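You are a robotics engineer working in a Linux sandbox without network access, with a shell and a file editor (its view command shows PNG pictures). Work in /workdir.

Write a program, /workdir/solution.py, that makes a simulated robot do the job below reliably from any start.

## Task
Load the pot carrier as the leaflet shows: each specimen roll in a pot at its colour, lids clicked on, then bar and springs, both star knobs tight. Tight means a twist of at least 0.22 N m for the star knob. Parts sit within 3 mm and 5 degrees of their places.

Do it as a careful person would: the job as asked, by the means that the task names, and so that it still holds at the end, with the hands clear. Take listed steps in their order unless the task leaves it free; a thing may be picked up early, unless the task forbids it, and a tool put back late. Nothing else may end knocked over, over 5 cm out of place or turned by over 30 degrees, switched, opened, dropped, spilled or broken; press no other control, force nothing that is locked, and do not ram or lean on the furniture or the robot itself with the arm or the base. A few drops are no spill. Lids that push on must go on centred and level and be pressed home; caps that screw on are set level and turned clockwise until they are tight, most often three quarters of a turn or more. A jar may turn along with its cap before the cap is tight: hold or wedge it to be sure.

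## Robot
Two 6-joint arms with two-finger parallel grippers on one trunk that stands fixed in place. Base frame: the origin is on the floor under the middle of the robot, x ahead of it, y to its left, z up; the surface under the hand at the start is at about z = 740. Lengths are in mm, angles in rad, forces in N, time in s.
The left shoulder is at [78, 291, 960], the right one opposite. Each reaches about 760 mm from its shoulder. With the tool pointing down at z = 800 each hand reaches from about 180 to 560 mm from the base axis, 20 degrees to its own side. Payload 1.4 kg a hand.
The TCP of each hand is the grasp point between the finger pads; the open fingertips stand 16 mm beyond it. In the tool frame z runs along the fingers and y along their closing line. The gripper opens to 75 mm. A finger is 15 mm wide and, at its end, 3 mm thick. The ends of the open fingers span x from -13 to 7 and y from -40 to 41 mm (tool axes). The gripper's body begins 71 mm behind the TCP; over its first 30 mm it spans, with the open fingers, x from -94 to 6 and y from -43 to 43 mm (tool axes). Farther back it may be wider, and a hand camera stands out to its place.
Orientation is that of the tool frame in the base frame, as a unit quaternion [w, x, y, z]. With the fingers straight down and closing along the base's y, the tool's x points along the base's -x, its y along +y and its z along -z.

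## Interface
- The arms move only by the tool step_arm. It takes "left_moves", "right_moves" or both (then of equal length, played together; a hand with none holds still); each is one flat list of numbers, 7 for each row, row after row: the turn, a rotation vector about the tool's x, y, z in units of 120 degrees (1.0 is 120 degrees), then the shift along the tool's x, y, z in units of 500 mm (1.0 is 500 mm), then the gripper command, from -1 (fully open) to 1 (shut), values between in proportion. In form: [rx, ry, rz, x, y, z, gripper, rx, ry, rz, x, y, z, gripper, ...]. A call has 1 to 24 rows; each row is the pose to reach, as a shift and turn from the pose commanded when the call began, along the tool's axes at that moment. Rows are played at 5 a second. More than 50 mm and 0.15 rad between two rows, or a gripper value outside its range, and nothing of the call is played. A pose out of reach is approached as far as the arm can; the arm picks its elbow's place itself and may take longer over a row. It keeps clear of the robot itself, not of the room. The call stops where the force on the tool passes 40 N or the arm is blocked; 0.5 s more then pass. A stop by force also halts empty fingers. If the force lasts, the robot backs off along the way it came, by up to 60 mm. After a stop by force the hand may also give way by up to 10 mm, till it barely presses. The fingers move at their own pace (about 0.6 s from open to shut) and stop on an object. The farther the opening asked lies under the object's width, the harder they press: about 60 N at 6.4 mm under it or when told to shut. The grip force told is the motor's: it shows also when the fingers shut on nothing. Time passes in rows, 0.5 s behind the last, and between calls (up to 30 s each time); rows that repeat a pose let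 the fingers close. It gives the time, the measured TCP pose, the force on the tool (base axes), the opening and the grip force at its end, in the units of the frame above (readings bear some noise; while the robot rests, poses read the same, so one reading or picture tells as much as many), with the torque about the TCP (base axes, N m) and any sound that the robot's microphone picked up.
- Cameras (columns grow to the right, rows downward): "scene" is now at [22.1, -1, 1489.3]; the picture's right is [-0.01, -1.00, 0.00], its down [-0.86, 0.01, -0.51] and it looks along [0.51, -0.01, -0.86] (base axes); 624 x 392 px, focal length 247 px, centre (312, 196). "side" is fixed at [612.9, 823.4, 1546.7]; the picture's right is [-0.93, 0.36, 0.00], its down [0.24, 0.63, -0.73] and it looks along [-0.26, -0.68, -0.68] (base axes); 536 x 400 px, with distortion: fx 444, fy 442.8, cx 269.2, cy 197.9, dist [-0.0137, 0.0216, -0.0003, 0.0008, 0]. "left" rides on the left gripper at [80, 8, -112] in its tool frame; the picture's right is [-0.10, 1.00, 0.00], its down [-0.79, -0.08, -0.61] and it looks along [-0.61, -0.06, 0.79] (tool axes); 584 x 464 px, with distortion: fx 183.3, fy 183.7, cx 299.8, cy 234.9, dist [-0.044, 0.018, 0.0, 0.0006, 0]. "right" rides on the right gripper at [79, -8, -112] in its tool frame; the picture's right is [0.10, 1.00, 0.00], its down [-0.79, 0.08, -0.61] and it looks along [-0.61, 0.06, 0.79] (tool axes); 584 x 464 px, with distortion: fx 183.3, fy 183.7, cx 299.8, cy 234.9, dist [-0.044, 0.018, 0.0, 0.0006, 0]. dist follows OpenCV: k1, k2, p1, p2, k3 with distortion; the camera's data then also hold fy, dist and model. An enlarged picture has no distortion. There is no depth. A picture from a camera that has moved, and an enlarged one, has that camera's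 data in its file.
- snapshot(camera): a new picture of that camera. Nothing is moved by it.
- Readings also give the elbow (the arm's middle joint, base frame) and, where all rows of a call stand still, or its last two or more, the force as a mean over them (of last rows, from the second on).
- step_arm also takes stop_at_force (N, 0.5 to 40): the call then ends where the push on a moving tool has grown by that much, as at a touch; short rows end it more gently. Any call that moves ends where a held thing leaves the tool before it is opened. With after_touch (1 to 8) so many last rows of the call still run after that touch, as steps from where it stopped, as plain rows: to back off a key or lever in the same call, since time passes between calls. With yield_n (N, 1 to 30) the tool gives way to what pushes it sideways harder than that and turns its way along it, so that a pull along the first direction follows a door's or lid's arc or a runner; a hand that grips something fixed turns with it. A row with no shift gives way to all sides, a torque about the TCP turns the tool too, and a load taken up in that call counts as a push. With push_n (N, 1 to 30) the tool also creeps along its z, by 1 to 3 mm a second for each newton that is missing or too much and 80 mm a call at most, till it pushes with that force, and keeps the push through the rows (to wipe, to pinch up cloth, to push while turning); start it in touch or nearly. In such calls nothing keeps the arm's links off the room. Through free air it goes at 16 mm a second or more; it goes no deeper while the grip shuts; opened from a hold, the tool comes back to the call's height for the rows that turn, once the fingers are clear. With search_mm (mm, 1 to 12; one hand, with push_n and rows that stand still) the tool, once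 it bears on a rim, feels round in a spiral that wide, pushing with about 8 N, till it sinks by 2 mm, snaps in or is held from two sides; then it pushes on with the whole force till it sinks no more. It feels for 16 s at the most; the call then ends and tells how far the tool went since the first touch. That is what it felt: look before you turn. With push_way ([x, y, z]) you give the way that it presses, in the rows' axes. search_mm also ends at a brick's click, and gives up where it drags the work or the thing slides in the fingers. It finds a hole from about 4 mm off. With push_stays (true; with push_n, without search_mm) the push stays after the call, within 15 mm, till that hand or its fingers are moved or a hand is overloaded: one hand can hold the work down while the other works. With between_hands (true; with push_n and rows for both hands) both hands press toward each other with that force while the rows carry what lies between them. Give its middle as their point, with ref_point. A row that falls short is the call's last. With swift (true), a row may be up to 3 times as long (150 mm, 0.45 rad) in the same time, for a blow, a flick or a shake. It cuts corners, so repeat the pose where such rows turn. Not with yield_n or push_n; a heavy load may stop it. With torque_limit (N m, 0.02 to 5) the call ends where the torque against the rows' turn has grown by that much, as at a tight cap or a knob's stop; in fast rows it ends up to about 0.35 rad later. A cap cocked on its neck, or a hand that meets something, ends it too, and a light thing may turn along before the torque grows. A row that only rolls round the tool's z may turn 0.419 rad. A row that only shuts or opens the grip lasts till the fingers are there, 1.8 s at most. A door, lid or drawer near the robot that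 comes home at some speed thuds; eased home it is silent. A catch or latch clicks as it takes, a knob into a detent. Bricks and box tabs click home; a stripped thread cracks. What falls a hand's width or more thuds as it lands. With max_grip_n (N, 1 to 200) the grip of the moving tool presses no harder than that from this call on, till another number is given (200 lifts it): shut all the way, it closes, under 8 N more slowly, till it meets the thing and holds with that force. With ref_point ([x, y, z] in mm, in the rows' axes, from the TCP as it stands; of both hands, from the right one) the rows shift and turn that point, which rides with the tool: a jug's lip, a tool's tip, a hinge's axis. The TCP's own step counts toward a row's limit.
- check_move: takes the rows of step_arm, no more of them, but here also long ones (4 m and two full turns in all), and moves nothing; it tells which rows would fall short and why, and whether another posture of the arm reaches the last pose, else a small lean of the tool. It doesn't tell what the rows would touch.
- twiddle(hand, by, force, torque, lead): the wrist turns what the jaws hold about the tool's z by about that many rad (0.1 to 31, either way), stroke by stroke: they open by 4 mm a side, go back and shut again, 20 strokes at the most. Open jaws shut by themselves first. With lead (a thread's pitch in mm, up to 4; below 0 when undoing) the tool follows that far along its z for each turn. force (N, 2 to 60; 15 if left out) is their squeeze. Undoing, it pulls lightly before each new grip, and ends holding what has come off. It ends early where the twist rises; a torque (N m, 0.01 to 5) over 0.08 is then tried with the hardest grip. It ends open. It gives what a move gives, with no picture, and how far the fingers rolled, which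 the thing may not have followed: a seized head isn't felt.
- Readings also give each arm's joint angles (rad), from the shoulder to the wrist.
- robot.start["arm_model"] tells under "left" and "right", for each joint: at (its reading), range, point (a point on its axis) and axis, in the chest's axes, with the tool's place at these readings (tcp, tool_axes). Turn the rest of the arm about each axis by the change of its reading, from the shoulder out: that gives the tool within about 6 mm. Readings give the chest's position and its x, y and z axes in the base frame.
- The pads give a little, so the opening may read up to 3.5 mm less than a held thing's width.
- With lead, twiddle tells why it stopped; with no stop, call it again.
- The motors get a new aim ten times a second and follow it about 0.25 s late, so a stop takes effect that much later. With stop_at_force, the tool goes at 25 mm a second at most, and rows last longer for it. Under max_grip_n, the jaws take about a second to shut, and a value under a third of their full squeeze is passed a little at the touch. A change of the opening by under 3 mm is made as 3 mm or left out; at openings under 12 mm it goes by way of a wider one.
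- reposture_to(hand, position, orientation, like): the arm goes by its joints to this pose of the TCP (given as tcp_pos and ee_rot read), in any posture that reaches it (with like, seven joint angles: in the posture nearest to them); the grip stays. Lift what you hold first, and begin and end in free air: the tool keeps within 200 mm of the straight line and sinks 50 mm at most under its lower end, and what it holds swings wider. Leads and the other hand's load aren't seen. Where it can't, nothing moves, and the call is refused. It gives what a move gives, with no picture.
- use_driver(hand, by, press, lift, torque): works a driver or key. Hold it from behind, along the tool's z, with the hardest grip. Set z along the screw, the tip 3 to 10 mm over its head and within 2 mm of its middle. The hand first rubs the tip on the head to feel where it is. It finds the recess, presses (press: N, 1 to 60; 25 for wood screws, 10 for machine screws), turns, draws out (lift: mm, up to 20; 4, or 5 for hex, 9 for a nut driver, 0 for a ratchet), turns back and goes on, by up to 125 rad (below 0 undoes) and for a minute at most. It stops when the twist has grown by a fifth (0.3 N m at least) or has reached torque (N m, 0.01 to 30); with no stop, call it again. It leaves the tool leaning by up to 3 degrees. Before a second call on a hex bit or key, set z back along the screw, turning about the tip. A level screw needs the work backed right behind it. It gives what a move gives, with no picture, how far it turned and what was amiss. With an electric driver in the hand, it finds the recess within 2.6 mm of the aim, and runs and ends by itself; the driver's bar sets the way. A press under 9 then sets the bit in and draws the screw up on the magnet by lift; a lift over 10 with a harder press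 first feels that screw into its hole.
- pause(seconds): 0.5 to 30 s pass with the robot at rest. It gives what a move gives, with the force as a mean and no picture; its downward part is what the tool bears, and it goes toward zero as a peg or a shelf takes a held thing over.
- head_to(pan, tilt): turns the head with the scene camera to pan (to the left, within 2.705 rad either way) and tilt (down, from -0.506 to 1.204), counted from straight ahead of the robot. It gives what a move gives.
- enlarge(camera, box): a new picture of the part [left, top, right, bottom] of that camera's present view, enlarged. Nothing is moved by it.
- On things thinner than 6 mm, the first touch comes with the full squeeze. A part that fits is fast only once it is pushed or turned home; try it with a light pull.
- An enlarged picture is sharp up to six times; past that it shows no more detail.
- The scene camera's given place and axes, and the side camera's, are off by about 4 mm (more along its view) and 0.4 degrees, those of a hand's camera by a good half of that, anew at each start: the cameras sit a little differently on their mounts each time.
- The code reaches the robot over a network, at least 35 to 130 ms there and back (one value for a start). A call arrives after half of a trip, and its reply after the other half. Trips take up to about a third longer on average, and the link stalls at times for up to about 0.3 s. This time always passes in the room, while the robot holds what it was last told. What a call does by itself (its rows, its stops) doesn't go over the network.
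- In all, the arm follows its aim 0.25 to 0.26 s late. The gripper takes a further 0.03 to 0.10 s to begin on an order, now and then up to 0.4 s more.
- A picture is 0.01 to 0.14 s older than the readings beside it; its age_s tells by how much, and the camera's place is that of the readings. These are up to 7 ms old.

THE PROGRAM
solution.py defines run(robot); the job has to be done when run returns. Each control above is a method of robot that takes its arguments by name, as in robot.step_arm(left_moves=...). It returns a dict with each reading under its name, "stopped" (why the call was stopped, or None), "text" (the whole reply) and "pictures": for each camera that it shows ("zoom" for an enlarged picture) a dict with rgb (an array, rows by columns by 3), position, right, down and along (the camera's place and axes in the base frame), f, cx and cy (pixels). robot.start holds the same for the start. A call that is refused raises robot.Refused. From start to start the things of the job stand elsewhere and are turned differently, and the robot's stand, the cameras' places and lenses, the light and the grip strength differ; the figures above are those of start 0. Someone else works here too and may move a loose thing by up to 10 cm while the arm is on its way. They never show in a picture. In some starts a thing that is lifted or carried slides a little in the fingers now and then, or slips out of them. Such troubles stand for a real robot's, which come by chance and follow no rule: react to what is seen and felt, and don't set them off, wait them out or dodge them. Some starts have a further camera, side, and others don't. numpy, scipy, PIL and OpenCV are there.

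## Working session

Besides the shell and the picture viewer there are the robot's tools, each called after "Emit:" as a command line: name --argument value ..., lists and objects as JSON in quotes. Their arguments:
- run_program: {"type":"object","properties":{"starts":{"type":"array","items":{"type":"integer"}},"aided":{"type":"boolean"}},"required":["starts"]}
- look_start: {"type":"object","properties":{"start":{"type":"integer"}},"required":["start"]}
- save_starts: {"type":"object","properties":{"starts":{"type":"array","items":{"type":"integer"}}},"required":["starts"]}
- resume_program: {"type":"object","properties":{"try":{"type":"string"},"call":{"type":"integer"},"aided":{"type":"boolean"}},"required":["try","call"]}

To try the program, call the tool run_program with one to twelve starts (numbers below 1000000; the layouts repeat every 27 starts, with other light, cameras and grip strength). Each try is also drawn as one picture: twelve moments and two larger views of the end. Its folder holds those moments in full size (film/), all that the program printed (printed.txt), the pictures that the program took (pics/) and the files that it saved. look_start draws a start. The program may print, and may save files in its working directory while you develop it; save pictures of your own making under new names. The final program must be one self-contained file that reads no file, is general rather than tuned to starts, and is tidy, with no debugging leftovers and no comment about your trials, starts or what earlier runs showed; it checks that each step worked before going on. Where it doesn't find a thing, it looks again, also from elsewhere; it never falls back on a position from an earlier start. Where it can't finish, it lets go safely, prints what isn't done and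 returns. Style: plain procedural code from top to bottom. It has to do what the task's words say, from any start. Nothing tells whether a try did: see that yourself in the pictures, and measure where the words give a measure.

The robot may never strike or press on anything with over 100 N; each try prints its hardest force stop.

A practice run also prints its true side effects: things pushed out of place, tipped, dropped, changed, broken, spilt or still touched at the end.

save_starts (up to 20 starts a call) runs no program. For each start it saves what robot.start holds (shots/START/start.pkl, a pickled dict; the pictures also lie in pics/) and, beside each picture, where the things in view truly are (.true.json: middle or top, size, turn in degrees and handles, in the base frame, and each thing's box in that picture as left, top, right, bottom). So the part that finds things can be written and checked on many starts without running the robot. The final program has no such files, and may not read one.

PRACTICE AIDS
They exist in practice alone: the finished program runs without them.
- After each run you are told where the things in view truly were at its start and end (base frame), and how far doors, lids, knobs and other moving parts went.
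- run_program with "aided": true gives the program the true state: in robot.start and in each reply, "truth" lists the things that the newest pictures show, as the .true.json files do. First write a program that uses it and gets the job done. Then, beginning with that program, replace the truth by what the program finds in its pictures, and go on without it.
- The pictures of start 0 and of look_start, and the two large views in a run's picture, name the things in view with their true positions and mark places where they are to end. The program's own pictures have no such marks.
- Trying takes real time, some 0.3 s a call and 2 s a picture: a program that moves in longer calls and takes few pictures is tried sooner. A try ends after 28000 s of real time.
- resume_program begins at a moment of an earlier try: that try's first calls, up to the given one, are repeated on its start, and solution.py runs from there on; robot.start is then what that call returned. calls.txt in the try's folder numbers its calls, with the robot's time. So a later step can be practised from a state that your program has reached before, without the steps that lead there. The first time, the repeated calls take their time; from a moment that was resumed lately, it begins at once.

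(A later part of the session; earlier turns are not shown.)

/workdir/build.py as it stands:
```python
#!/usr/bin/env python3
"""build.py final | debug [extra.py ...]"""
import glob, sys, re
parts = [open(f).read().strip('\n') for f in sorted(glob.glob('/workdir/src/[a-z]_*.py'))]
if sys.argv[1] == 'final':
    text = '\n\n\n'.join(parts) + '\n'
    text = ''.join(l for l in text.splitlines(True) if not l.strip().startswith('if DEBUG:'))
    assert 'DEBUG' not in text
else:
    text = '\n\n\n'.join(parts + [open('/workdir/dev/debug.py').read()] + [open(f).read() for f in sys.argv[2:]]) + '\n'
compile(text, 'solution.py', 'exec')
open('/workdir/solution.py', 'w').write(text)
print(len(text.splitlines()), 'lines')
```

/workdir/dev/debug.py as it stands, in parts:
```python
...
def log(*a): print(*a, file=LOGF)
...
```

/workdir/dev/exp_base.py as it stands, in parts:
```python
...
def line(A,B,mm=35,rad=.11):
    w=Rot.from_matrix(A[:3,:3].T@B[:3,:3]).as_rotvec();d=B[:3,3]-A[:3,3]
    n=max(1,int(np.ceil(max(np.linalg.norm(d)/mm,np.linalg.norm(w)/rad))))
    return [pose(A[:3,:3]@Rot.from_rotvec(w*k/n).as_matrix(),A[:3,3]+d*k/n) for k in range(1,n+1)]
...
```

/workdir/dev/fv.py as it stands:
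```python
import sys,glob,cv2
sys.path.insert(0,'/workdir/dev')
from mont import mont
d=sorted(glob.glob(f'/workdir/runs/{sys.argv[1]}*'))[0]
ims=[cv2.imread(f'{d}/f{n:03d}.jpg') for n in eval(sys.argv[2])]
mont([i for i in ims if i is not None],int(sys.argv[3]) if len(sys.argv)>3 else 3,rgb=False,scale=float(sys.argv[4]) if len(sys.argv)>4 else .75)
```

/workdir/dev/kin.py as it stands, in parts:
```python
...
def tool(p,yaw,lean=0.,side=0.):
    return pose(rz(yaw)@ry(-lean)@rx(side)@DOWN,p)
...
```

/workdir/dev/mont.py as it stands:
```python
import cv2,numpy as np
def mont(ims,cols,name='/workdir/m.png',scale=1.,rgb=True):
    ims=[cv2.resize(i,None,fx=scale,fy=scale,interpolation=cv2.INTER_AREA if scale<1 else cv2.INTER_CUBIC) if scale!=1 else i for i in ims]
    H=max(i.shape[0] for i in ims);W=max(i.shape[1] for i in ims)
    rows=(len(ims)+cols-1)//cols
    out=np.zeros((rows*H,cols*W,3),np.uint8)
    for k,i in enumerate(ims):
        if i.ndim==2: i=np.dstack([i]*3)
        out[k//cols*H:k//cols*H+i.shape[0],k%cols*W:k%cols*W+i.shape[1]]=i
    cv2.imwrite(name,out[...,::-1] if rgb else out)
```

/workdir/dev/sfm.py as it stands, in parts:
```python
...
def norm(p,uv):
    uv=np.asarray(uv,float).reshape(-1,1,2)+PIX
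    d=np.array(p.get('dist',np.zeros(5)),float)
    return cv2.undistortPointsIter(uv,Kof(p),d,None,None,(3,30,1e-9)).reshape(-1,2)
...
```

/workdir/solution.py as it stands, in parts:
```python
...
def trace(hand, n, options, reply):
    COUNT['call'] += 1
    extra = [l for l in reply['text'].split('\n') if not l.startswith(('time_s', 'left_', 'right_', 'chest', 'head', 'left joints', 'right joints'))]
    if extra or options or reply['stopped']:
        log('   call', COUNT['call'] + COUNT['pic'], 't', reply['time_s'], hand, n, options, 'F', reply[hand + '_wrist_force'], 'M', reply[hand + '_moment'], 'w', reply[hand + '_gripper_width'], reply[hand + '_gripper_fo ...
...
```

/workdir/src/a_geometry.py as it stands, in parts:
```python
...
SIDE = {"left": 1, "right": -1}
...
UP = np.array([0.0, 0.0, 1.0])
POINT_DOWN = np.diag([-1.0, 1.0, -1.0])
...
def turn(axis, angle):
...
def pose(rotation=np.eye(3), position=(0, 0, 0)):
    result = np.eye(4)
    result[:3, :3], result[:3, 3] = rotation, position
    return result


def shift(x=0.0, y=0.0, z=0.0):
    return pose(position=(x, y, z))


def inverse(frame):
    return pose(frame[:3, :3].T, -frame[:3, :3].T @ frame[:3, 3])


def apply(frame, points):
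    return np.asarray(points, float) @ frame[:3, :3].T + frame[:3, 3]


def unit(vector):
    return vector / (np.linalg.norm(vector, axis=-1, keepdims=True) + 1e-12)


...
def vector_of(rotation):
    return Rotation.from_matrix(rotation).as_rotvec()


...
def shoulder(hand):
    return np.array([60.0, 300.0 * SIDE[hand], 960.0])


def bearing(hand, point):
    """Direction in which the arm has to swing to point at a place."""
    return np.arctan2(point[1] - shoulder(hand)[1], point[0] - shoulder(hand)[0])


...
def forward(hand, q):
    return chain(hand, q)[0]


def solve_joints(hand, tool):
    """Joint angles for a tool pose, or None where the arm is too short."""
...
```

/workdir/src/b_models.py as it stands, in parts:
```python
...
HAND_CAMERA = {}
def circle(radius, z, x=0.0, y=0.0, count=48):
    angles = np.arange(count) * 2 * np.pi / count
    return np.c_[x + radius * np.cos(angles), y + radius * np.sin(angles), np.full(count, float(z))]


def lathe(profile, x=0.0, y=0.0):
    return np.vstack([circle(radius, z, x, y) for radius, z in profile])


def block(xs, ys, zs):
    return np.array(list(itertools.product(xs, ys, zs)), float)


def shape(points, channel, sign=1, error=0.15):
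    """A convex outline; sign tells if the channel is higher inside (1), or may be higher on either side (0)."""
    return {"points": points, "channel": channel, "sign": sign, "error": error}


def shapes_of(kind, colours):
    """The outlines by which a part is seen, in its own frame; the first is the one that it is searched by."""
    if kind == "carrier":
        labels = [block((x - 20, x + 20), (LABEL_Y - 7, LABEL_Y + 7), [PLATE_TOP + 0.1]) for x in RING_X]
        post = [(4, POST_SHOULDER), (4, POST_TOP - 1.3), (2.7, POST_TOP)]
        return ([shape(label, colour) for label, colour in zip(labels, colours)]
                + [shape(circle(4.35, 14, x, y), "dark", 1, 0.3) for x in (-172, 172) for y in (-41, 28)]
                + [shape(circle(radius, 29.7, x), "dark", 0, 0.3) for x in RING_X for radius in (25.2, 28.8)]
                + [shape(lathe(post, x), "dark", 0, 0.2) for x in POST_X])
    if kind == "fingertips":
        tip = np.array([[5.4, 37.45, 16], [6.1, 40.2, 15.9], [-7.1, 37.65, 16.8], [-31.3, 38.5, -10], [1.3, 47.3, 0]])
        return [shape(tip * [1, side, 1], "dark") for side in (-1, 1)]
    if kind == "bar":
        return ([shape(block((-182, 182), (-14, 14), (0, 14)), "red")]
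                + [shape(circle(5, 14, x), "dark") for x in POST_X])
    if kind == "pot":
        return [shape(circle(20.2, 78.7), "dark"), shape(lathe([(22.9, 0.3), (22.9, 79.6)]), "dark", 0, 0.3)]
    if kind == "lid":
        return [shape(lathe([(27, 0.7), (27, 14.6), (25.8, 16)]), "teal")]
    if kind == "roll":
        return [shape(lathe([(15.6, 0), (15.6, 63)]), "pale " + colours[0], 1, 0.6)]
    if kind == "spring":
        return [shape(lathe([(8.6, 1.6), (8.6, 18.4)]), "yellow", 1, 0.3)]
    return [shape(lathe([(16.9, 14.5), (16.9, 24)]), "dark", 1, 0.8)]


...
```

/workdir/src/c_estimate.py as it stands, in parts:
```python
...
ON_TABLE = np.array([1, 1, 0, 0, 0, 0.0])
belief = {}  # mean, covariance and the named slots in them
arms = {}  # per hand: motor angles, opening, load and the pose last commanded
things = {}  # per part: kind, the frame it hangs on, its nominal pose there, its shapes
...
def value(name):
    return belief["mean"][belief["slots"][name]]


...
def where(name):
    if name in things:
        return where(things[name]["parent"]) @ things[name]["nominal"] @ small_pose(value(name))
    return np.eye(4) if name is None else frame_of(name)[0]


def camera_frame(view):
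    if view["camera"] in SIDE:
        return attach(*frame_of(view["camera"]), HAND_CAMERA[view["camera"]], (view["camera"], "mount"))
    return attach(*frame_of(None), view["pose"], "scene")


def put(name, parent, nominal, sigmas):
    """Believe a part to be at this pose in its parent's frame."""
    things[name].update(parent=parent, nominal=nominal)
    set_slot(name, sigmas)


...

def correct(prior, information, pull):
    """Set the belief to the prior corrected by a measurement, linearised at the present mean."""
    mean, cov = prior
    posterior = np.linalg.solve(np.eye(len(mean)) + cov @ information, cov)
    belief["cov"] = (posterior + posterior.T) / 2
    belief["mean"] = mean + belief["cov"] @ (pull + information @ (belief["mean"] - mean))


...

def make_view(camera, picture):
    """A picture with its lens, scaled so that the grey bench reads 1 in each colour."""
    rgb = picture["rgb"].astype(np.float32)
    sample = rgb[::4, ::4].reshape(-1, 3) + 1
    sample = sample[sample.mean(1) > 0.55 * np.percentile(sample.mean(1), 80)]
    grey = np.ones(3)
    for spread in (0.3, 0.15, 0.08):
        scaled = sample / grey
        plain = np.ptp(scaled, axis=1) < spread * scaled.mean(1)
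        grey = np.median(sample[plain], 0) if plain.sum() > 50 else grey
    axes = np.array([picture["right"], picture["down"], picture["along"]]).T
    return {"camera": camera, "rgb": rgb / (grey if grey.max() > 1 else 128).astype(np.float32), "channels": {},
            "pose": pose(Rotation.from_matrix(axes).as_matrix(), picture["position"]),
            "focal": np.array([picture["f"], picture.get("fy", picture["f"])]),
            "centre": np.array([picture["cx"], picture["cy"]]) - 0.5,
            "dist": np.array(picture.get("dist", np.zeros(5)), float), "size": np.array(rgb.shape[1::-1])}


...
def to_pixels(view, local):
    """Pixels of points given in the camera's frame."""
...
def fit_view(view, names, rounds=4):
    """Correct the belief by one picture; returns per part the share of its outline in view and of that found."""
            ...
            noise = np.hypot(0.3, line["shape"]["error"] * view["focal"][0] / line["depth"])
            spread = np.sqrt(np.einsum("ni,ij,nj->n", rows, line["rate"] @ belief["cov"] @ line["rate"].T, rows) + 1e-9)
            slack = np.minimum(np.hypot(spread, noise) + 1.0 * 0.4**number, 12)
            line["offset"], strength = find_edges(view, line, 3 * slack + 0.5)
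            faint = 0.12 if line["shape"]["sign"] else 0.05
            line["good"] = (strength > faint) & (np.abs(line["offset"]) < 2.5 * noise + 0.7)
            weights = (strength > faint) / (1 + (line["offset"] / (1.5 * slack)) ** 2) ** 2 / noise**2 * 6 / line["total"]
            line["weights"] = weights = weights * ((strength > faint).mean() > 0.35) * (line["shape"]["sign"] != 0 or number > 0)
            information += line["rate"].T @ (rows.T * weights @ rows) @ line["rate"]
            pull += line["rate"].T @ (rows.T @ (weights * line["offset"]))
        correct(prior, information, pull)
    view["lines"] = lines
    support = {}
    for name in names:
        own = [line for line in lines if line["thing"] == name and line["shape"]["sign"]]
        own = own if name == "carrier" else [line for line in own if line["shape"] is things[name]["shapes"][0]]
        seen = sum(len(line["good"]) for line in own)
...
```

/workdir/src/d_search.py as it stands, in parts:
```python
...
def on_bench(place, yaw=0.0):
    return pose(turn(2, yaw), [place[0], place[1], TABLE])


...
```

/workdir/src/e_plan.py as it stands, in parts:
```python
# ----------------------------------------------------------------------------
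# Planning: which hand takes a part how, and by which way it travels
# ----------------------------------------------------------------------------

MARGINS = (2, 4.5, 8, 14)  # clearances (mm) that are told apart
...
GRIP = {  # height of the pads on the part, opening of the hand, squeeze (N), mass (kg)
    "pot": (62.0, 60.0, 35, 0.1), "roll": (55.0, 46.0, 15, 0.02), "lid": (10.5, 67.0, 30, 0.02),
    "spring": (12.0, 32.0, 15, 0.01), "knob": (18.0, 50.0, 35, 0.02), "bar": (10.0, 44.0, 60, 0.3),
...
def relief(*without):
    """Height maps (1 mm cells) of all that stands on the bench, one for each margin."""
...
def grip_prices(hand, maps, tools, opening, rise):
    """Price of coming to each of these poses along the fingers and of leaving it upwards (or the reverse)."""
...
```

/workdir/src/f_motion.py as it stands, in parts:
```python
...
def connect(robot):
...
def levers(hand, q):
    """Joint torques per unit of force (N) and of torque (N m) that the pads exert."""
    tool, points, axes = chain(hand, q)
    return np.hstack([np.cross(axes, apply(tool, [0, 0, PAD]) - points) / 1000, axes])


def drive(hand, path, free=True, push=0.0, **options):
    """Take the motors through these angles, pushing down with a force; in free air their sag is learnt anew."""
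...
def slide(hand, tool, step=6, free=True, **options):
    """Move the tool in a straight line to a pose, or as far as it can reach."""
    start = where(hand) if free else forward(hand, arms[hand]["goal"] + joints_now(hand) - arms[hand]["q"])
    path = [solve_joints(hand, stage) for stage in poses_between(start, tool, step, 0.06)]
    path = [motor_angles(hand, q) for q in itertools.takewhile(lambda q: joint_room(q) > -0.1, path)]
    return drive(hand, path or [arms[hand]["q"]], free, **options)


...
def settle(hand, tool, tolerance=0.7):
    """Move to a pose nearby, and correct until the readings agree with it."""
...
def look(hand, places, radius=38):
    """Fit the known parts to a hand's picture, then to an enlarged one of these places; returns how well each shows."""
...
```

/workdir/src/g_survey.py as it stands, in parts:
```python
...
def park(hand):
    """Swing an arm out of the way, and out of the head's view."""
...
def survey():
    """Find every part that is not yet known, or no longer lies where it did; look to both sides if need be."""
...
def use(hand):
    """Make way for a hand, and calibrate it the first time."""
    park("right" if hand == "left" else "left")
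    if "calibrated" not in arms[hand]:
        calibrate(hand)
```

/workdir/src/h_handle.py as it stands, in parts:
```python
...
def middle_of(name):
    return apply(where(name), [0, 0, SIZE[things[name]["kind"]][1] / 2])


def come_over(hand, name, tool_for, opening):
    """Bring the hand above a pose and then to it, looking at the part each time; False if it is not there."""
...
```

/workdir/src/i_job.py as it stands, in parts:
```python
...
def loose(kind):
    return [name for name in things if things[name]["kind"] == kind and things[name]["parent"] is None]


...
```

```bash
cd /workdir && grep -v '^   way' runs/013_start15/log.txt | cut -c1-220 | awk '/fetch lid/{f=1} f' | grep -v 'settle\|look' | head -90
```

```text
fetch lid 1 [ 517.14 -303.07] 0.89 right 35 0 None
  calibrated right [-2.31  0.59 -0.85  1.28  1.09  3.32] [ 2.45  1.6  -2.73  0.   -0.   -0.  ]
   call 373 t 555.6 right 6 {'max_grip_n': 30} F [0.0, 0.4, 0.1] M [0.02, 0.0, 0.01] w 53.1 26.3 None []
   mass [0.02]
   yaw 0.0 0.285
   in hand [ 0.54 -0.06  0.29] [-0.08 -0.32  0.  ] miss 12.54
   in hand [ 0.71 -0.09  0.2 ] [-0.1  -0.46  0.  ] miss 0.78
   lower 0 [1.65 0.03 3.03]
   push 3 [ 1.31  0.44 77.96] [-3.1, -3.3, 4.9]
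   push 6 [ 0.95  0.31 77.79] [0.9, 1.6, 6.5]
   call 391 t 579.9 right 2 {} F [1.2, 1.3, 7.9] M [-0.12, 0.0, 0.01] w 52.8 31.8 None ['heard: snap']
   push 10 [ 1.41 -2.95 66.78] [1.2, 1.3, 7.9]
   push 14 [ 2.18 -4.46 64.82] [2.4, 1.5, 13.2]
   call 393 t 582.4 right 2 {} F [0.6, -0.4, -0.5] M [0.04, -0.05, 0.0] w 52.8 32.0 stopped in row 2 (right hand): the arm was blocked; the commanded pose is now the measured one ['stops so far: 1', 'stopped in row 2 (ri
   push 18 [ 0.44  0.27 69.82] [0.6, -0.4, -0.5]
   call 394 t 584.5 right 5 {} F [-1.1, -2.3, 1.9] M [-0.12, -0.02, -0.01] w 52.8 31.2 stopped in row 5 (right hand): the arm was blocked; the commanded pose is now the measured one ['stops so far: 2', 'stopped in row 5 
   push 22 [-0.84 -0.1  69.2 ] [-1.1, -2.3, 1.9]
   call 395 t 586.8 right 6 {} F [-1.4, -2.4, 0.7] M [0.0, -0.11, 0.0] w 52.8 31.9 stopped in row 6 (right hand): the arm was blocked; the commanded pose is now the measured one ['stops so far: 3', 'stopped in row 6 (rig
   push 26 [-1.67 -0.52 69.11] [-1.4, -2.4, 0.7]
   call 396 t 588.9 right 6 {} F [-2.0, -2.6, -0.4] M [0.0, -0.05, -0.03] w 52.8 31.6 stopped in row 6 (right hand): the arm was blocked; the commanded pose is now the measured one ['stops so far: 4', 'stopped in row 6 (
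   call 397 t 591.0 right 5 {} F [-2.0, -1.3, 2.8] M [-0.07, 0.0, -0.03] w 52.8 31.6 stopped in row 5 (right hand): the arm was blocked; the commanded pose is now the measured one ['stops so far: 5', 'stopped in row 5 (r
   call 398 t 592.9 right 4 {} F [0.3, 0.0, 0.2] M [0.05, -0.08, 0.0] w 52.8 31.9 stopped in row 4 (right hand): the arm was blocked; the commanded pose is now the measured one ['stops so far: 6', 'stopped in row 4 (righ
   call 399 t 594.1 right 3 {} F [1.9, 1.1, 9.4] M [0.18, -0.08, 0.0] w 52.8 31.7 None ['stops so far: 6']
   call 400 t 595.3 right 3 {} F [1.5, 0.3, 3.6] M [0.06, -0.03, 0.0] w 52.8 31.8 None ['stops so far: 6']
   call 401 t 596.3 right 2 {} F [0.5, -0.2, 1.0] M [-0.01, -0.06, 0.01] w 52.8 31.7 None ['stops so far: 6']
   call 402 t 597.7 right 3 {} F [-0.8, -0.8, 0.2] M [0.01, 0.0, -0.05] w 66.9 0.2 None ['stops so far: 6']
   call 403 t 599.9 right 8 {} F [1.5, 0.1, -0.1] M [0.01, -0.01, 0.0] w 66.9 0.0 None ['stops so far: 6']
placed lid 1 3.0311284437872246 True [-0.03 -0.54  0.8   0.   -0.01  0.  ]
fetch lid 2 [ 406.03 -315.51] 0.59 right 25 0 None
   call 406 t 607.0 right 24 {} F [-0.1, -0.3, -0.1] M [0.01, -0.04, 0.01] w 66.9 0.1 None ['stops so far: 6']
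   call 407 t 612.0 right 22 {} F [-0.1, 0.6, -1.0] M [0.0, 0.03, 0.0] w 66.9 0.2 None ['stops so far: 6']
   call 410 t 614.5 right 7 {} F [-1.0, 0.0, 0.1] M [-0.02, 0.02, 0.01] w 66.9 0.0 None ['stops so far: 6']
   call 413 t 616.0 right 2 {} F [1.1, -0.7, -0.7] M [0.01, 0.0, 0.03] w 66.9 0.0 None ['stops so far: 6']
   call 414 t 618.2 right 8 {} F [-0.1, -0.1, 0.7] M [0.03, 0.03, 0.04] w 66.9 0.1 None ['stops so far: 6']
   call 415 t 619.2 right 2 {} F [-0.2, -0.8, 0.4] M [0.0, -0.02, 0.0] w 66.9 0.0 None ['stops so far: 6']
   call 416 t 620.2 right 2 {} F [1.2, -0.3, -0.5] M [0.04, -0.01, 0.01] w 66.9 0.1 None ['stops so far: 6']
   call 419 t 623.0 right 6 {'max_grip_n': 30} F [-0.3, 0.7, -0.6] M [0.01, 0.03, 0.0] w 52.8 26.1 None ['stops so far: 6']
   call 420 t 624.6 right 5 {} F [1.8, -0.5, -0.6] M [0.01, 0.03, 0.01] w 52.8 26.3 None ['stops so far: 6']
   mass [0.03]
   yaw 0.0 0.285
   call 421 t 630.1 right 24 {} F [0.1, 0.6, 0.9] M [0.0, 0.02, -0.04] w 52.8 26.3 None ['stops so far: 6']
   call 422 t 635.6 right 24 {} F [1.4, 0.7, -0.1] M [-0.03, 0.02, 0.0] w 52.8 25.8 None ['stops so far: 6']
   call 423 t 637.6 right 7 {} F [1.3, -0.1, 0.6] M [-0.01, 0.02, -0.02] w 52.8 25.6 None ['stops so far: 6']
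   in hand [ 0.07 -0.08  0.29] [ 0.02 -0.49  0.  ] miss 5.41
   call 426 t 639.1 right 2 {} F [1.0, 1.4, 0.1] M [-0.04, -0.02, -0.02] w 52.8 26.0 None ['stops so far: 6']
   call 427 t 640.1 right 2 {} F [-0.1, 0.5, -0.9] M [0.0, 0.01, -0.01] w 52.8 25.8 None ['stops so far: 6']
   call 428 t 641.1 right 2 {} F [-1.7, -0.7, -0.3] M [0.03, -0.01, 0.02] w 52.8 25.6 None ['stops so far: 6']
   call 429 t 642.1 right 2 {} F [0.5, -0.5, 0.0] M [-0.01, 0.01, -0.02] w 52.8 26.0 None ['stops so far: 6']
   in hand [ 0.1  -0.06  0.27] [ 0.02 -0.5   0.  ] miss 0.82
   call 432 t 643.6 right 2 {} F [1.2, 1.4, 0.3] M [0.0, 0.0, -0.03] w 52.8 26.4 None ['stops so far: 6']
   call 433 t 644.6 right 2 {} F [0.2, -1.2, -0.9] M [0.01, 0.04, -0.02] w 52.8 26.4 None ['stops so far: 6']
   call 434 t 645.6 right 2 {} F [-0.1, 0.1, 0.1] M [0.0, -0.02, -0.02] w 52.8 25.4 None ['stops so far: 6']
   call 435 t 646.6 right 2 {} F [-2.2, -1.8, 0.3] M [-0.01, 0.01, 0.02] w 52.8 26.1 None ['stops so far: 6']
   call 436 t 647.6 right 2 {} F [0.1, -1.0, -1.2] M [0.0, -0.02, 0.01] w 52.8 25.9 None ['stops so far: 6']
   in hand [ 0.12 -0.05  0.26] [ 0.04 -0.48  0.  ] miss 1.03
   call 439 t 649.2 right 2 {} F [1.4, 1.9, 0.2] M [-0.05, 0.01, -0.03] w 52.8 26.4 None ['stops so far: 6']
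   call 440 t 650.2 right 2 {} F [2.0, 2.0, -0.1] M [-0.07, 0.01, -0.02] w 52.8 26.1 None ['stops so far: 6']
   call 441 t 651.2 right 2 {} F [-0.1, 0.3, 0.2] M [0.03, -0.03, 0.0] w 52.8 26.3 None ['stops so far: 6']
   call 442 t 652.2 right 2 {} F [0.7, 0.6, 0.1] M [-0.03, 0.01, 0.02] w 52.8 26.3 None ['stops so far: 6']
   call 443 t 653.2 right 2 {} F [-0.3, 0.2, -1.0] M [-0.01, -0.01, 0.0] w 52.8 26.3 None ['stops so far: 6']
   call 444 t 654.2 right 2 {} F [-0.3, -1.8, -1.2] M [0.01, 0.01, 0.0] w 52.8 26.2 None ['stops so far: 6']
   call 445 t 655.6 right 4 {} F [0.7, -0.1, 2.1] M [-0.02, 0.04, 0.03] w 52.8 25.2 None ['stops so far: 6']
   lower 0 [-1.47 -0.46 -3.67]
   call 446 t 656.6 right 2 {} F [0.3, 0.9, 3.6] M [-0.02, 0.08, 0.02] w 52.8 26.1 None ['stops so far: 6']
   push 3 [ 0.09 -1.61 71.83] [0.3, 0.9, 3.6]
   call 447 t 657.7 right 2 {} F [2.2, 2.7, 4.4] M [-0.03, 0.09, 0.01] w 52.8 26.2 None ['stops so far: 6']
   push 6 [ 0.96 -2.16 71.04] [2.2, 2.7, 4.4]
   call 448 t 658.8 right 2 {} F [2.0, 1.6, 8.9] M [-0.04, 0.06, 0.05] w 52.8 25.7 None ['stops so far: 6']
   push 10 [ 0.08 -2.53 69.15] [2.0, 1.6, 8.9]
   call 449 t 659.8 right 2 {} F [-0.7, 0.1, 12.2] M [-0.02, 0.01, 0.02] w 52.5 25.7 None ['stops so far: 6']
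   push 14 [ 0.36 -4.61 67.29] [-0.7, 0.1, 12.2]
   call 450 t 661.0 right 2 {} F [1.6, 2.0, 16.4] M [0.0, -0.08, -0.03] w 52.5 31.8 None ['stops so far: 6']
   push 18 [ 0.99 -5.2  66.51] [1.6, 2.0, 16.4]
   call 451 t 662.0 right 2 {} F [0.3, 1.3, 19.1] M [-0.12, -0.06, 0.02] w 52.5 31.9 None ['heard: snap', 'stops so far: 6']
   push 22 [-0.49 -5.86 63.91] [0.3, 1.3, 19.1]
   call 452 t 663.0 right 2 {} F [0.5, 2.2, 23.8] M [0.11, -0.13, -0.01] w 52.5 32.1 None ['stops so far: 6']
   push 26 [ 0.79 -7.09 61.32] [0.5, 2.2, 23.8]
   call 453 t 664.0 right 2 {} F [0.9, 1.3, 23.5] M [0.07, -0.12, -0.01] w 52.5 32.0 None ['stops so far: 6']
   call 454 t 665.0 right 2 {} F [1.3, 0.8, 17.7] M [0.11, -0.14, 0.01] w 52.5 31.5 None ['stops so far: 6']
   call 455 t 666.0 right 2 {} F [-1.3, -1.6, 10.7] M [0.05, -0.1, -0.03] w 52.5 32.2 None ['stops so far: 6']
   call 456 t 667.0 right 2 {} F [-0.5, 0.7, 5.7] M [0.05, -0.04, 0.02] w 52.5 32.1 None ['stops so far: 6']
   call 457 t 668.0 right 2 {} F [-0.5, -0.2, 1.2] M [0.04, -0.09, 0.05] w 52.5 32.3 None ['stops so far: 6']
   call 458 t 669.0 right 2 {} F [-1.6, -2.2, 0.1] M [0.01, -0.02, 0.01] w 52.5 31.4 None ['stops so far: 6']
   call 459 t 670.4 right 3 {} F [-0.2, 0.4, -0.5] M [-0.01, -0.03, 0.03] w 66.6 0.1 None ['stops so far: 6']
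   call 460 t 672.6 right 8 {} F [0.8, 0.4, 0.9] M [0.01, -0.02, -0.01] w 66.6 0.0 None ['stops so far: 6']
placed lid 2 -3.6746311437291297 True [-0.6  -0.59  0.01  0.   -0.01  0.  ]
fetch lid 4 [ 547.17 -157.95] 0.41 right 15 0 None
   call 463 t 677.5 right 14 {} F [1.4, 0.4, 0.2] M [-0.01, 0.02, -0.01] w 66.6 0.0 None ['stops so far: 6']
   call 466 t 679.7 right 6 {} F [0.5, -0.5, 0.3] M [-0.02, 0.01, 0.01] w 66.6 0.2 None ['stops so far: 6']
   call 469 t 682.3 right 8 {} F [-1.8, -0.8, -0.6] M [0.0, 0.04, -0.03] w 66.6 0.0 None ['stops so far: 6']
```

```bash
cd /workdir
sed -i "s/'left joints', 'right joints'))\]/'left joints', 'right joints', 'stops so far', 'stopped in'))]/" dev/debug.py; python3 dev/fv.py 013 "[21,24,25,27,48,49]" 3 0.85
```

```text
(no output)
```

View /workdir/m.png

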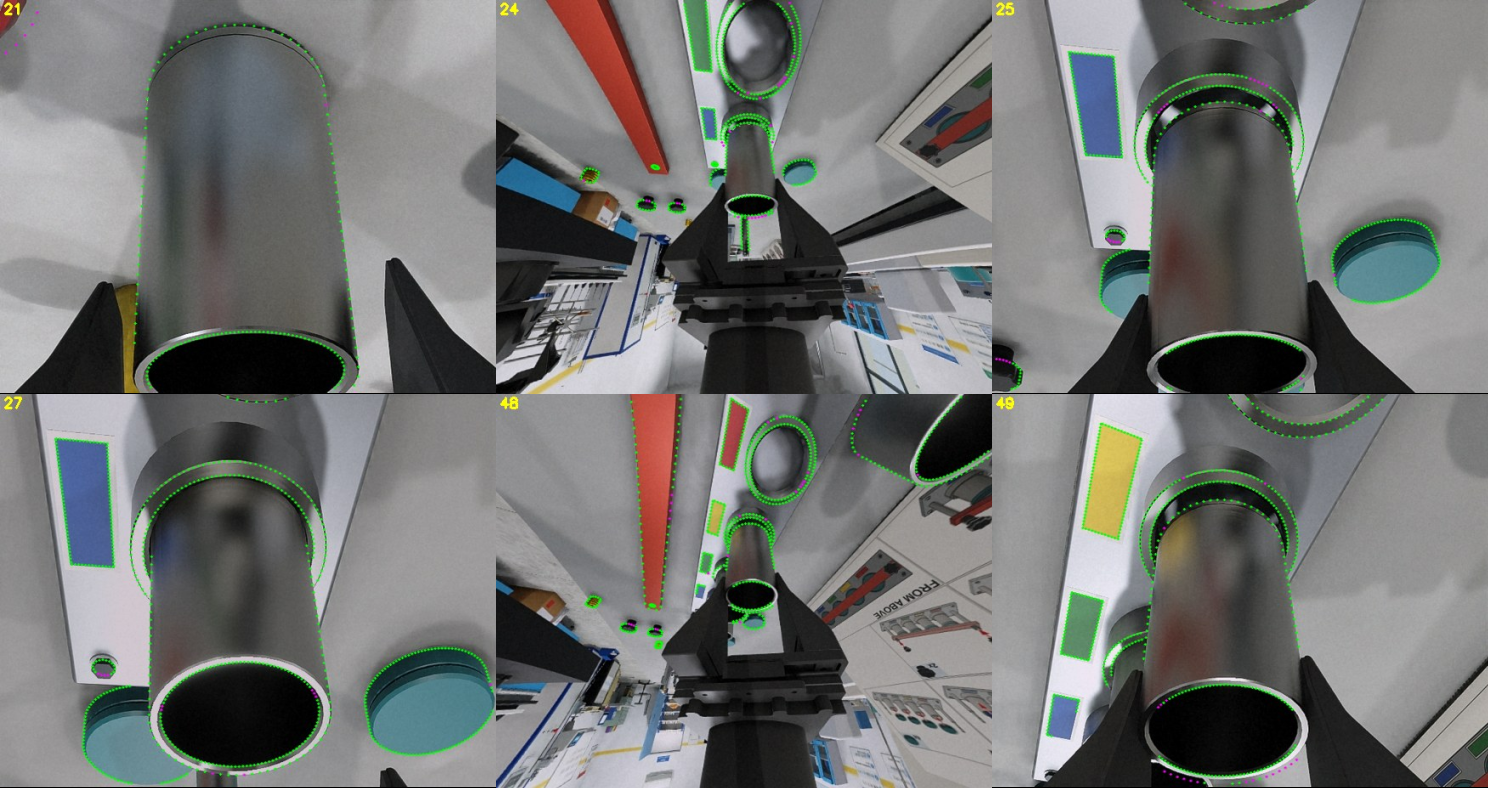

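```bash
cd /workdir && cat >> dev/lib.py <<'EOF'
def replay(run,n):
    d=sorted(glob.glob(f'/workdir/runs/{run}*'))[0]
    S=pickle.load(open(f'{d}/v{n:03d}.pkl','rb'))
    belief.clear();belief.update(S['belief']);belief['cov']=belief['cov'].astype(float)
    arms.clear();arms.update(S['arms']);things.clear();things.update(S['things']);HAND_CAMERA.update(S['cams'])
    v=S['view'];v['rgb']=cv2.imdecode(S['jpg'],1).astype(np.float32)/128;v['channels']={};v['number']=n
    return v
EOF
cd dev; python3 - <<'EOF'
from lib import *
ims=[]
for n,name in((27,'pot 4'),(39,'pot 1'),(31,'pot 1'),(43,'pot 2')):
    v=replay('013',n);fit_view(v,list(things));cam=camera_frame(v)[0];F=where(name)
    im=np.clip(v['rgb']*170,0,255).astype(np.uint8);sc=3
    im=cv2.resize(im,None,fx=sc,fy=sc,interpolation=cv2.INTER_CUBIC)
    for r,z,c in((20.2,78.7,(0,255,0)),(23,80,(255,0,0)),(23,0,(255,255,0))):
        for p in to_pixels(v,apply(inverse(cam)@F,circle(r,z))): cv2.circle(im,tuple(int(x) for x in((p+.5)*sc-.5)),2,c,-1)
    c=to_pixels(v,apply(inverse(cam)@F,[0,0,80]))*sc;x,y=int(np.clip(c[0]-380,0,im.shape[1]-760)),int(np.clip(c[1]-270,0,im.shape[0]-500))
    ims.append(im[y:y+500,x:x+760])
mont(ims,2)
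EOF
```

```text
(no output)
```

View /workdir/m.png

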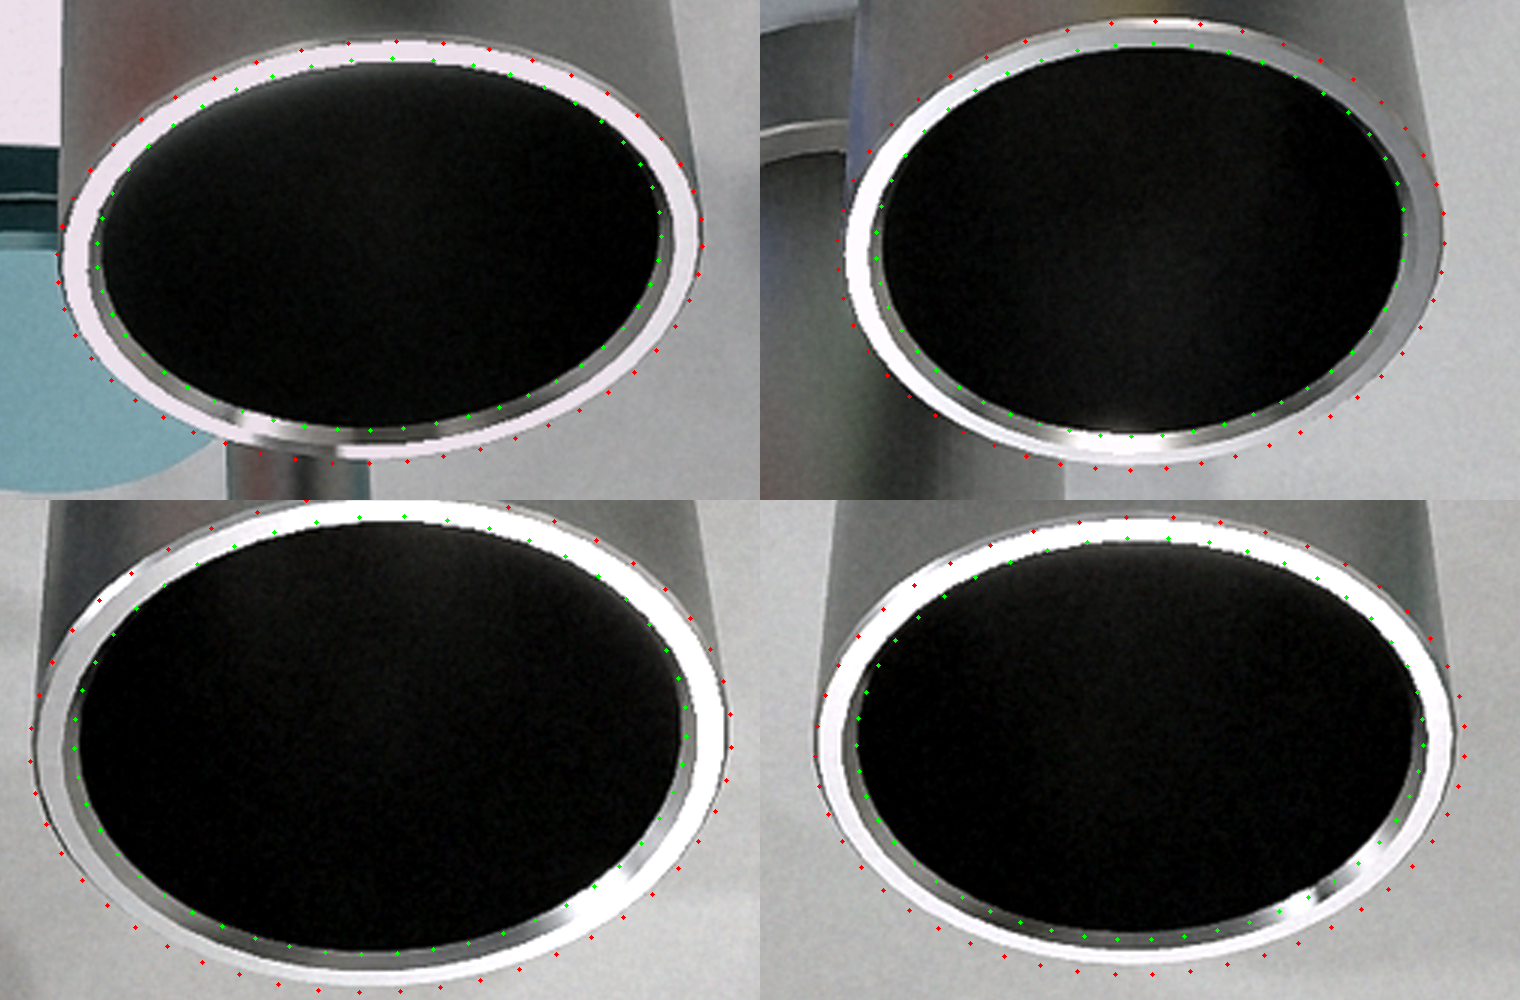

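```bash
cd /workdir/dev; python3 - <<'EOF'
from lib import *
for r,z,body in((20.2,78.7,[(22.9,.3),(22.9,79.6)]),(20.,79,[(22.3,0),(22.9,.7),(22.9,79.3),(22.3,80)]),(20.,79,[(22.,0),(22.7,1.5),(22.7,79.3),(22.3,80)]),(20.,79.5,[(22.,0),(22.7,1.5),(22.7,79.3),(22.3,80)])):
    out=[]
    for n,name in((22,'pot 4'),(34,'pot 1'),(46,'pot 2'),(60,'pot 3')):
        v=replay('013',n);v2=None
        S=pickle.load(open(f'/workdir/runs/013_start15/v{n+1:03d}.pkl','rb'));v2=S['view'];v2['rgb']=cv2.imdecode(S['jpg'],1).astype(np.float32)/128;v2['channels']={}
        things[name]['shapes']=[shape(circle(r,z),'dark'),shape(lathe(body),'dark',0,.3)]
        fit_view(v,list(things));a=value(name).copy();fit_view(v2,list(things));b=value(name)
        out.append(np.r_[a[[0,2]],b[[0,2]],np.degrees(b[4])])
    print(r,z,body);print(np.array(out))
EOF
grep -n "look" ../runs/013_start15/log.txt | awk '/lid 1|lid 2/' | sed -n 1,14p | cut -c1-150
```

```text
20.2 78.7 [(22.9, 0.3), (22.9, 79.6)]
[[ 0.35  1.29  0.13  1.49 -0.68]
 [ 0.27  1.44  0.04  1.77 -0.93]
 [ 0.4   0.76  0.33  1.12 -0.79]
 [-0.56  0.93 -0.79  1.34 -1.93]]
20.0 79 [(22.3, 0), (22.9, 0.7), (22.9, 79.3), (22.3, 80)]
[[ 0.28  1.15  0.08  1.33 -0.87]
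 [ 0.26  1.44  0.11  1.73 -1.25]
 [ 0.35  0.76  0.23  1.12 -1.03]
 [-0.46  0.87 -0.76  1.29 -2.2 ]]
20.0 79 [(22.0, 0), (22.7, 1.5), (22.7, 79.3), (22.3, 80)]
[[-0.13  1.23 -0.43  1.44 -0.73]
 [ 0.01  1.54 -0.21  1.87 -1.17]
 [ 0.3   0.8   0.27  1.12 -1.06]
 [-0.54  0.91 -1.18  1.47 -2.08]]
20.0 79.5 [(22.0, 0), (22.7, 1.5), (22.7, 79.3), (22.3, 80)]
[[-0.01  0.86 -0.26  1.09 -0.92]
 [ 0.02  1.23 -0.19  1.45 -1.21]
 [ 0.26  0.5   0.06  0.78 -1.03]
 [-0.8   0.7  -1.16  1.05 -2.13]]
210:   look 129 {'lid 1': (1.0, 0.99)}
211:   look 131 {'lid 1': (1.0, 1.0)}
214:   look 133 {'lid 1': (1.0, 0.76)}
220:   look 135 {'lid 1': (0.73, 1.0)}
223:   look 137 {'pot 3': (0.36, 0.54), 'lid 1': (0.73, 0.99)}
245:   look 139 {'lid 1': (1.0, 1.0)}
251:   look 141 {'lid 2': (1.0, 1.0)}
253:   look 143 {'lid 2': (1.0, 1.0)}
260:   look 145 {'pot 4': (0.4, 0.5), 'lid 2': (1.0, 0.82)}
270:   look 147 {'pot 2': (0.31, 0.03), 'lid 2': (0.72, 0.9)}
277:   look 149 {'lid 2': (0.72, 0.91)}
285:   look 151 {'lid 2': (0.72, 0.91)}
318:   look 153 {'lid 2': (1.0, 0.99)}
323:   look 155 {'carrier': (0.69, 0.38), 'pot 1': (1.0, 0.18), 'pot 4': (0.91, 0.38), 'lid 2': (0.52, 0.15), 'lid 3': (0.31, 0.53), 'lid 4': (1.0, 0.
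```

```bash
cd /workdir && python3 - <<'EOF'
s=open('src/c_estimate.py').read()
old=s[s.index('''            information += line["rate"].T @ (rows.T * weights @ rows)'''):s.index("        correct(prior, information, pull)")]
new='''            size_weight = (line["depth"].mean() / view["focal"][0] / SIZE_ERROR) ** 2
            rows_apart = rows - weights @ rows / (weights.sum() + size_weight)
            information += line["rate"].T @ (rows_apart.T * weights @ rows) @ line["rate"]
            pull += line["rate"].T @ (rows_apart.T @ (weights * line["offset"]))
'''
s=s.replace(old,new)
s=s.replace('''def make_view(camera, picture):''','''SIZE_ERROR = 0.3  # mm by which a whole outline may look too large or too small


def make_view(camera, picture):''').replace("# ----------------------------------------------------------------------------\n\n\nSIZE_ERROR","# ----------------------------------------------------------------------------\n\nSIZE_ERROR")
open('src/c_estimate.py','w').write(s)
s=open('src/b_models.py').read()
s=s.replace('''[shape(circle(20.2, 78.7), "dark"), shape(lathe([(22.9, 0.3), (22.9, 79.6)]), "dark", 0, 0.3)]''','''[shape(circle(20.2, 79.3), "dark"), shape(lathe([(22.3, 0), (22.9, 0.7), (22.9, 79.3), (22.3, 80)]), "dark", 0, 0.3)]''')
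open('src/b_models.py','w').write(s)
s=open('src/e_plan.py').read()
s=s.replace('"pot": (62.0, 60.0, 35, 0.1)','"pot": (62.0, 60.0, 35, 0.17)').replace('"lid": (10.5, 67.0, 30, 0.02)','"lid": (10.5, 67.0, 30, 0.025)')
s+='''


def touch_options(maps, point, hands=tuple(SIDE)):
    """Prices, hands and tool poses for putting the shut fingertips on a point from above."""
    options, corners = [], block((-7, 6), (-3, 3), [16.5])
    for hand in hands:
        tools = []
        for tilt, roll in itertools.product(np.radians(np.arange(0, 66, 4)), np.radians([0, -45, 45, -80, 80])):
            rotation = turn(2, bearing(hand, point)) @ turn(1, -tilt) @ POINT_DOWN @ turn(2, roll)
            share = np.exp(-2 * (corners - corners.mean(0)) @ rotation[2])
            tools.append(pose(rotation, point - rotation @ (share @ corners / share.sum())))
        prices = grip_prices(hand, maps, [shift(z=3) @ tool for tool in tools], 0, 20)
        options += [(price, hand, tool) for price, tool in zip(prices, tools) if np.isfinite(price)]
    return options
'''
open('src/e_plan.py','w').write(s)
EOF
cat > dev/exp6.py <<'EOF'
def run(robot):
    connect(robot); survey(); h = 'right'; use(h)
    lids = sorted(loose('lid'), key=lambda n: np.linalg.norm((where(n)[:3, 3] - shoulder(h))[:2]))
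    def touch(name, off):
        P = lambda: where(name)[:3, 3] + 16 * UP + off
        price, _, T = min(touch_options(relief(name), P(), [h]), key=lambda o: o[0] + 2 * abs(levers(h, solve_joints(h, o[2]))[3, 2]))
        D = T[:3, 3] - P(); tool = lambda: pose(T[:3, :3], P() + D)
        log('touch', name, price, np.degrees(solve_joints(h, T)), levers(h, solve_joints(h, T))[:, 2])
        come_over(h, name, lambda: shift(z=8) @ tool(), 0); settle(h, shift(z=5) @ tool(), 1.5)
        slide(h, tool(), 3, free=False, push=1); return tool()
    name = lids[3]; inward = np.r_[unit((shoulder(h) - where(name)[:3, 3])[:2]), 0]
    T = touch(name, 12 * inward); p0 = where(name)[:3, 3]
    for k in range(1, 5):
        r = slide(h, shift(*(20 * k * inward)) @ T, 5, free=False, push=3)
        log('drag', k, (where(h) - T)[:3, 3], r[h + '_wrist_force'])
    slide(h, shift(z=40) @ shift(*(90 * inward)) @ T); put(name, None, on_bench(p0 + 80 * inward), ON_TABLE * 10); look(h, [middle_of(name)], 90)
    for name in lids[1:3]:
        T = touch(name, 0)
        for push in range(3, 37, 3):
            r = drive(h, [arms[h]['goal']], free=False, push=push)
            a = arms[h]['aim']; m = forward(h, arms[h]['q'])
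            log('push', push, r[h + '_wrist_force'], 'dq', np.degrees(solve_joints(h, a) - arms[h]['q']), 'dp', round(np.linalg.norm((a - m)[:3, 3])), 'rot', round(np.degrees(np.linalg.norm(vector_of(a[:3, :3].T @ m[:3, :3])))), (where(h) - T)[:3, 3])
            if r['stopped']: break
        else:
            for push in range(30, 0, -6): drive(h, [arms[h]['goal']], free=False, push=push)
        slide(h, shift(z=30) @ T)
    park(h)
EOF
./build.py debug dev/exp6.py
```

```text
1554 lines
```

Emit:
run_program --starts '[3]'

```text
start 3: the program ran to its end; ended at 134 s after 86 calls; force stops 0; side effects: none; picture: runs/014_start3/film.png
truly, at the start (base frame, mm): small test pot middle [595.0, 323.0, 780.0], turned -150.0 degrees; red specimen roll middle [436.0, 94.0, 772.0], turned 1.0 degrees; small test pot middle [520.0, 200.0, 780.0], turned -8.0 degrees; yellow specimen roll middle [330.0, 195.0, 772.0], turned -16.0 degrees; small test pot middle [738.0, 231.0, 780.0], turned -76.0 degrees; green specimen roll middle [334.0, 80.0, 772.0], turned 95.0 degrees; small test pot middle [638.0, 106.0, 780.0], turned 88.0 degrees; blue specimen roll middle [511.0, 114.0, 772.0], turned -74.0 degrees; clamp bar middle [417.0, -134.0, 747.0], turned -86.0 degrees; clamp spring middle [475.0, -403.0, 750.0], turned -135.0 degrees; clamp spring middle [326.0, -434.0, 750.0], turned -61.0 degrees; test pot lid middle [509.0, -313.0, 748.0], turned -108.0 degrees; test pot lid middle [536.0, -452.0, 748.0], turned -166.0 degrees; test pot lid middle [669.0, -391.0, 748.0], turned -2.0 degrees; test pot lid middle [790.0, -387.0, 748.0], turned 161.0 degrees; star knob middle [401.0, -399.0, 752.0], turned -164.0 degrees
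truly, at the end (base frame, mm): small test pot middle [595.0, 323.0, 780.0], turned -150.0 degrees; red specimen roll middle [436.0, 94.0, 772.0], turned 1.0 degrees; small test pot middle [520.0, 200.0, 780.0], turned -8.0 degrees; yellow specimen roll middle [330.0, 195.0, 772.0], turned -16.0 degrees; small test pot middle [738.0, 231.0, 780.0], turned -76.0 degrees; green specimen roll middle [334.0, 80.0, 772.0], turned 95.0 degrees; small test pot middle [638.0, 106.0, 780.0], turned 88.0 degrees; blue specimen roll middle [511.0, 114.0, 772.0], turned -74.0 degrees; clamp bar middle [417.0, -134.0, 747.0], turned -86.0 degrees; clamp spring middle [475.0, -403.0, 750.0], turned -135.0 degrees; clamp spring middle [326.0, -434.0, 750.0], turned -61.0 degrees; test pot lid middle [509.0, -313.0, 748.0], turned -108.0 degrees; test pot lid middle [536.0, -453.0, 748.0], turned -165.0 degrees; test pot lid middle [666.0, -392.0, 748.0], turned 1.0 degrees; test pot lid middle [718.0, -379.0, 748.0], turned 159.0 degrees; star knob middle [401.0, -399.0, 752.0], turned -164.0 degrees
```

```bash
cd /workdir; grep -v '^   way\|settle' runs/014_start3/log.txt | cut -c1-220
```

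```text
   look 9 {'lid 4': (1.0, 1.0)}
   look 11 {'lid 4': (0.92, 0.91), 'blue roll': (1.0, 0.67)}
   look 13 {'lid 4': (0.88, 0.95), 'knob 2': (1.0, 0.52), 'blue roll': (1.0, 0.91)}
  calibrated right [-0.35 -1.78  1.23 -1.6  -0.06  1.79] [-1.69 -1.38 -1.5  -0.01 -0.    0.  ]
touch lid 3 0.34897500309826013 [  -4.09   79.78  -41.53 -102.21   -2.97   43.55] [-0.   -0.7  -0.44 -0.21 -0.02  0.03]
   look 17 {'pot 4': (0.95, 0.35), 'lid 3': (1.0, 0.99)}
   look 19 {'lid 3': (1.0, 0.85)}
drag 1 [-21.4    3.47  -2.86] [3.1, 0.0, 0.9]
drag 2 [-41.1    5.09  -2.98] [0.8, -0.5, 3.1]
drag 3 [-60.59   7.62  -2.57] [1.0, 0.5, 2.4]
drag 4 [-80.21  10.75  -2.28] [0.8, -0.2, 1.3]
   look 21 {'pot 3': (0.76, 0.53), 'pot 4': (1.0, 0.5), 'lid 2': (1.0, 0.34), 'lid 3': (0.52, 1.0)}
touch lid 1 0.0 [-23.33  62.2  -32.25 -33.93   0.35 -75.01] [-0.   -0.48 -0.25 -0.01  0.04 -0.  ]
   look 23 {'lid 1': (1.0, 0.76)}
   look 25 {'lid 1': (0.78, 0.76)}
push 3 [0.5, -0.9, 4.1] dq [ 0.09  1.18  1.12 -0.79 -0.54 -0.03] dp 16 rot 2 [-0.55 -0.4   0.86]
push 6 [-0.1, -1.1, 8.0] dq [ 0.01  2.34  1.27 -0.54 -1.22  0.08] dp 29 rot 3 [-0.87  0.31  0.35]
push 9 [0.0, 0.0, 11.4] dq [ 0.02  3.86  0.72  0.4  -1.84  0.1 ] dp 41 rot 5 [-1.36  0.04 -0.18]
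push 12 [-2.9, 0.4, 13.3] dq [-0.    4.77  1.32  0.28 -2.58  0.16] dp 53 rot 7 [-1.75  0.44 -0.9 ]
push 15 [-1.3, 0.1, 15.4] dq [ 0.06  5.55  2.29 -0.11 -3.31  0.13] dp 66 rot 8 [-2.15  0.03 -1.24]
push 18 [-0.7, -0.3, 18.5] dq [ 0.01  6.35  3.19 -0.36 -3.94  0.09] dp 78 rot 10 [-2.05  0.02 -1.67]
push 21 [-1.9, 0.0, 22.5] dq [ 0.03  7.51  3.3  -0.   -4.68  0.1 ] dp 90 rot 12 [-2.47  0.03 -2.38]
push 24 [-0.9, -0.2, 23.3] dq [ 0.05  8.62  3.47  0.11 -5.41  0.23] dp 102 rot 13 [-3.57  0.34 -3.19]
push 27 [-0.6, -0.4, 26.7] dq [ 0.1   9.19  4.57 -0.56 -6.15  0.21] dp 112 rot 15 [-4.95  0.43 -4.67]
push 30 [-0.6, -0.8, 29.7] dq [ 0.03  9.82  4.84 -0.42 -6.77  0.31] dp 120 rot 16 [-6.81  1.53 -9.12]
   call 66 t 104.2 right 2 {} F [1.2, 0.3, 1.4] M [0.01, -0.03, -0.01] w 0.0 42.3 stopped in row 2 (right hand): the arm was blocked (hand on something outside); the commanded pose is now the measured one []
push 33 [1.2, 0.3, 1.4] dq [ 0.  0. -0.  0.  0.  0.] dp 0 rot 0 [-2.29  2.65  0.72]
touch lid 2 0.0 [-12.55  65.81 -33.   -68.77   2.06 -42.16] [-0.   -0.6  -0.36 -0.12  0.03 -0.02]
   look 27 {'lid 2': (1.0, 0.91), 'lid 3': (0.76, 1.0)}
   look 29 {'lid 2': (0.86, 0.91), 'lid 3': (0.74, 1.0)}
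push 3 [-1.7, 0.1, 2.2] dq [-0.2   0.29  0.13  2.24  1.42 -0.45] dp 13 rot 3 [-2.02  0.26 -1.71]
push 6 [-2.8, 1.0, 8.1] dq [-0.1   1.89 -0.1   5.08  1.   -0.28] dp 37 rot 7 [-3.28 -0.85 -2.9 ]
push 9 [1.8, -0.9, 7.4] dq [-0.29  2.86  1.39  6.25  0.55  0.05] dp 63 rot 11 [-3.25  0.92 -3.24]
   call 81 t 120.5 right 2 {} F [1.0, -0.2, -0.5] M [0.0, -0.04, 0.02] w 0.0 42.2 stopped in row 2 (right hand): the arm was blocked (hand on something outside); the commanded pose is now the measured one []
push 12 [1.0, -0.2, -0.5] dq [ 0.  0. -0.  0. -0.  0.] dp 0 rot 0 [2.87 0.89 1.49]
   call 83 t 125.2 right 24 {} F [0.3, -0.4, 0.4] M [0.02, -0.02, -0.02] w 0.0 42.5 None ["right hand out of reach, approached as far as the arm can: row 11 (row 11: the arm can't take that pose from this posture; short 
```

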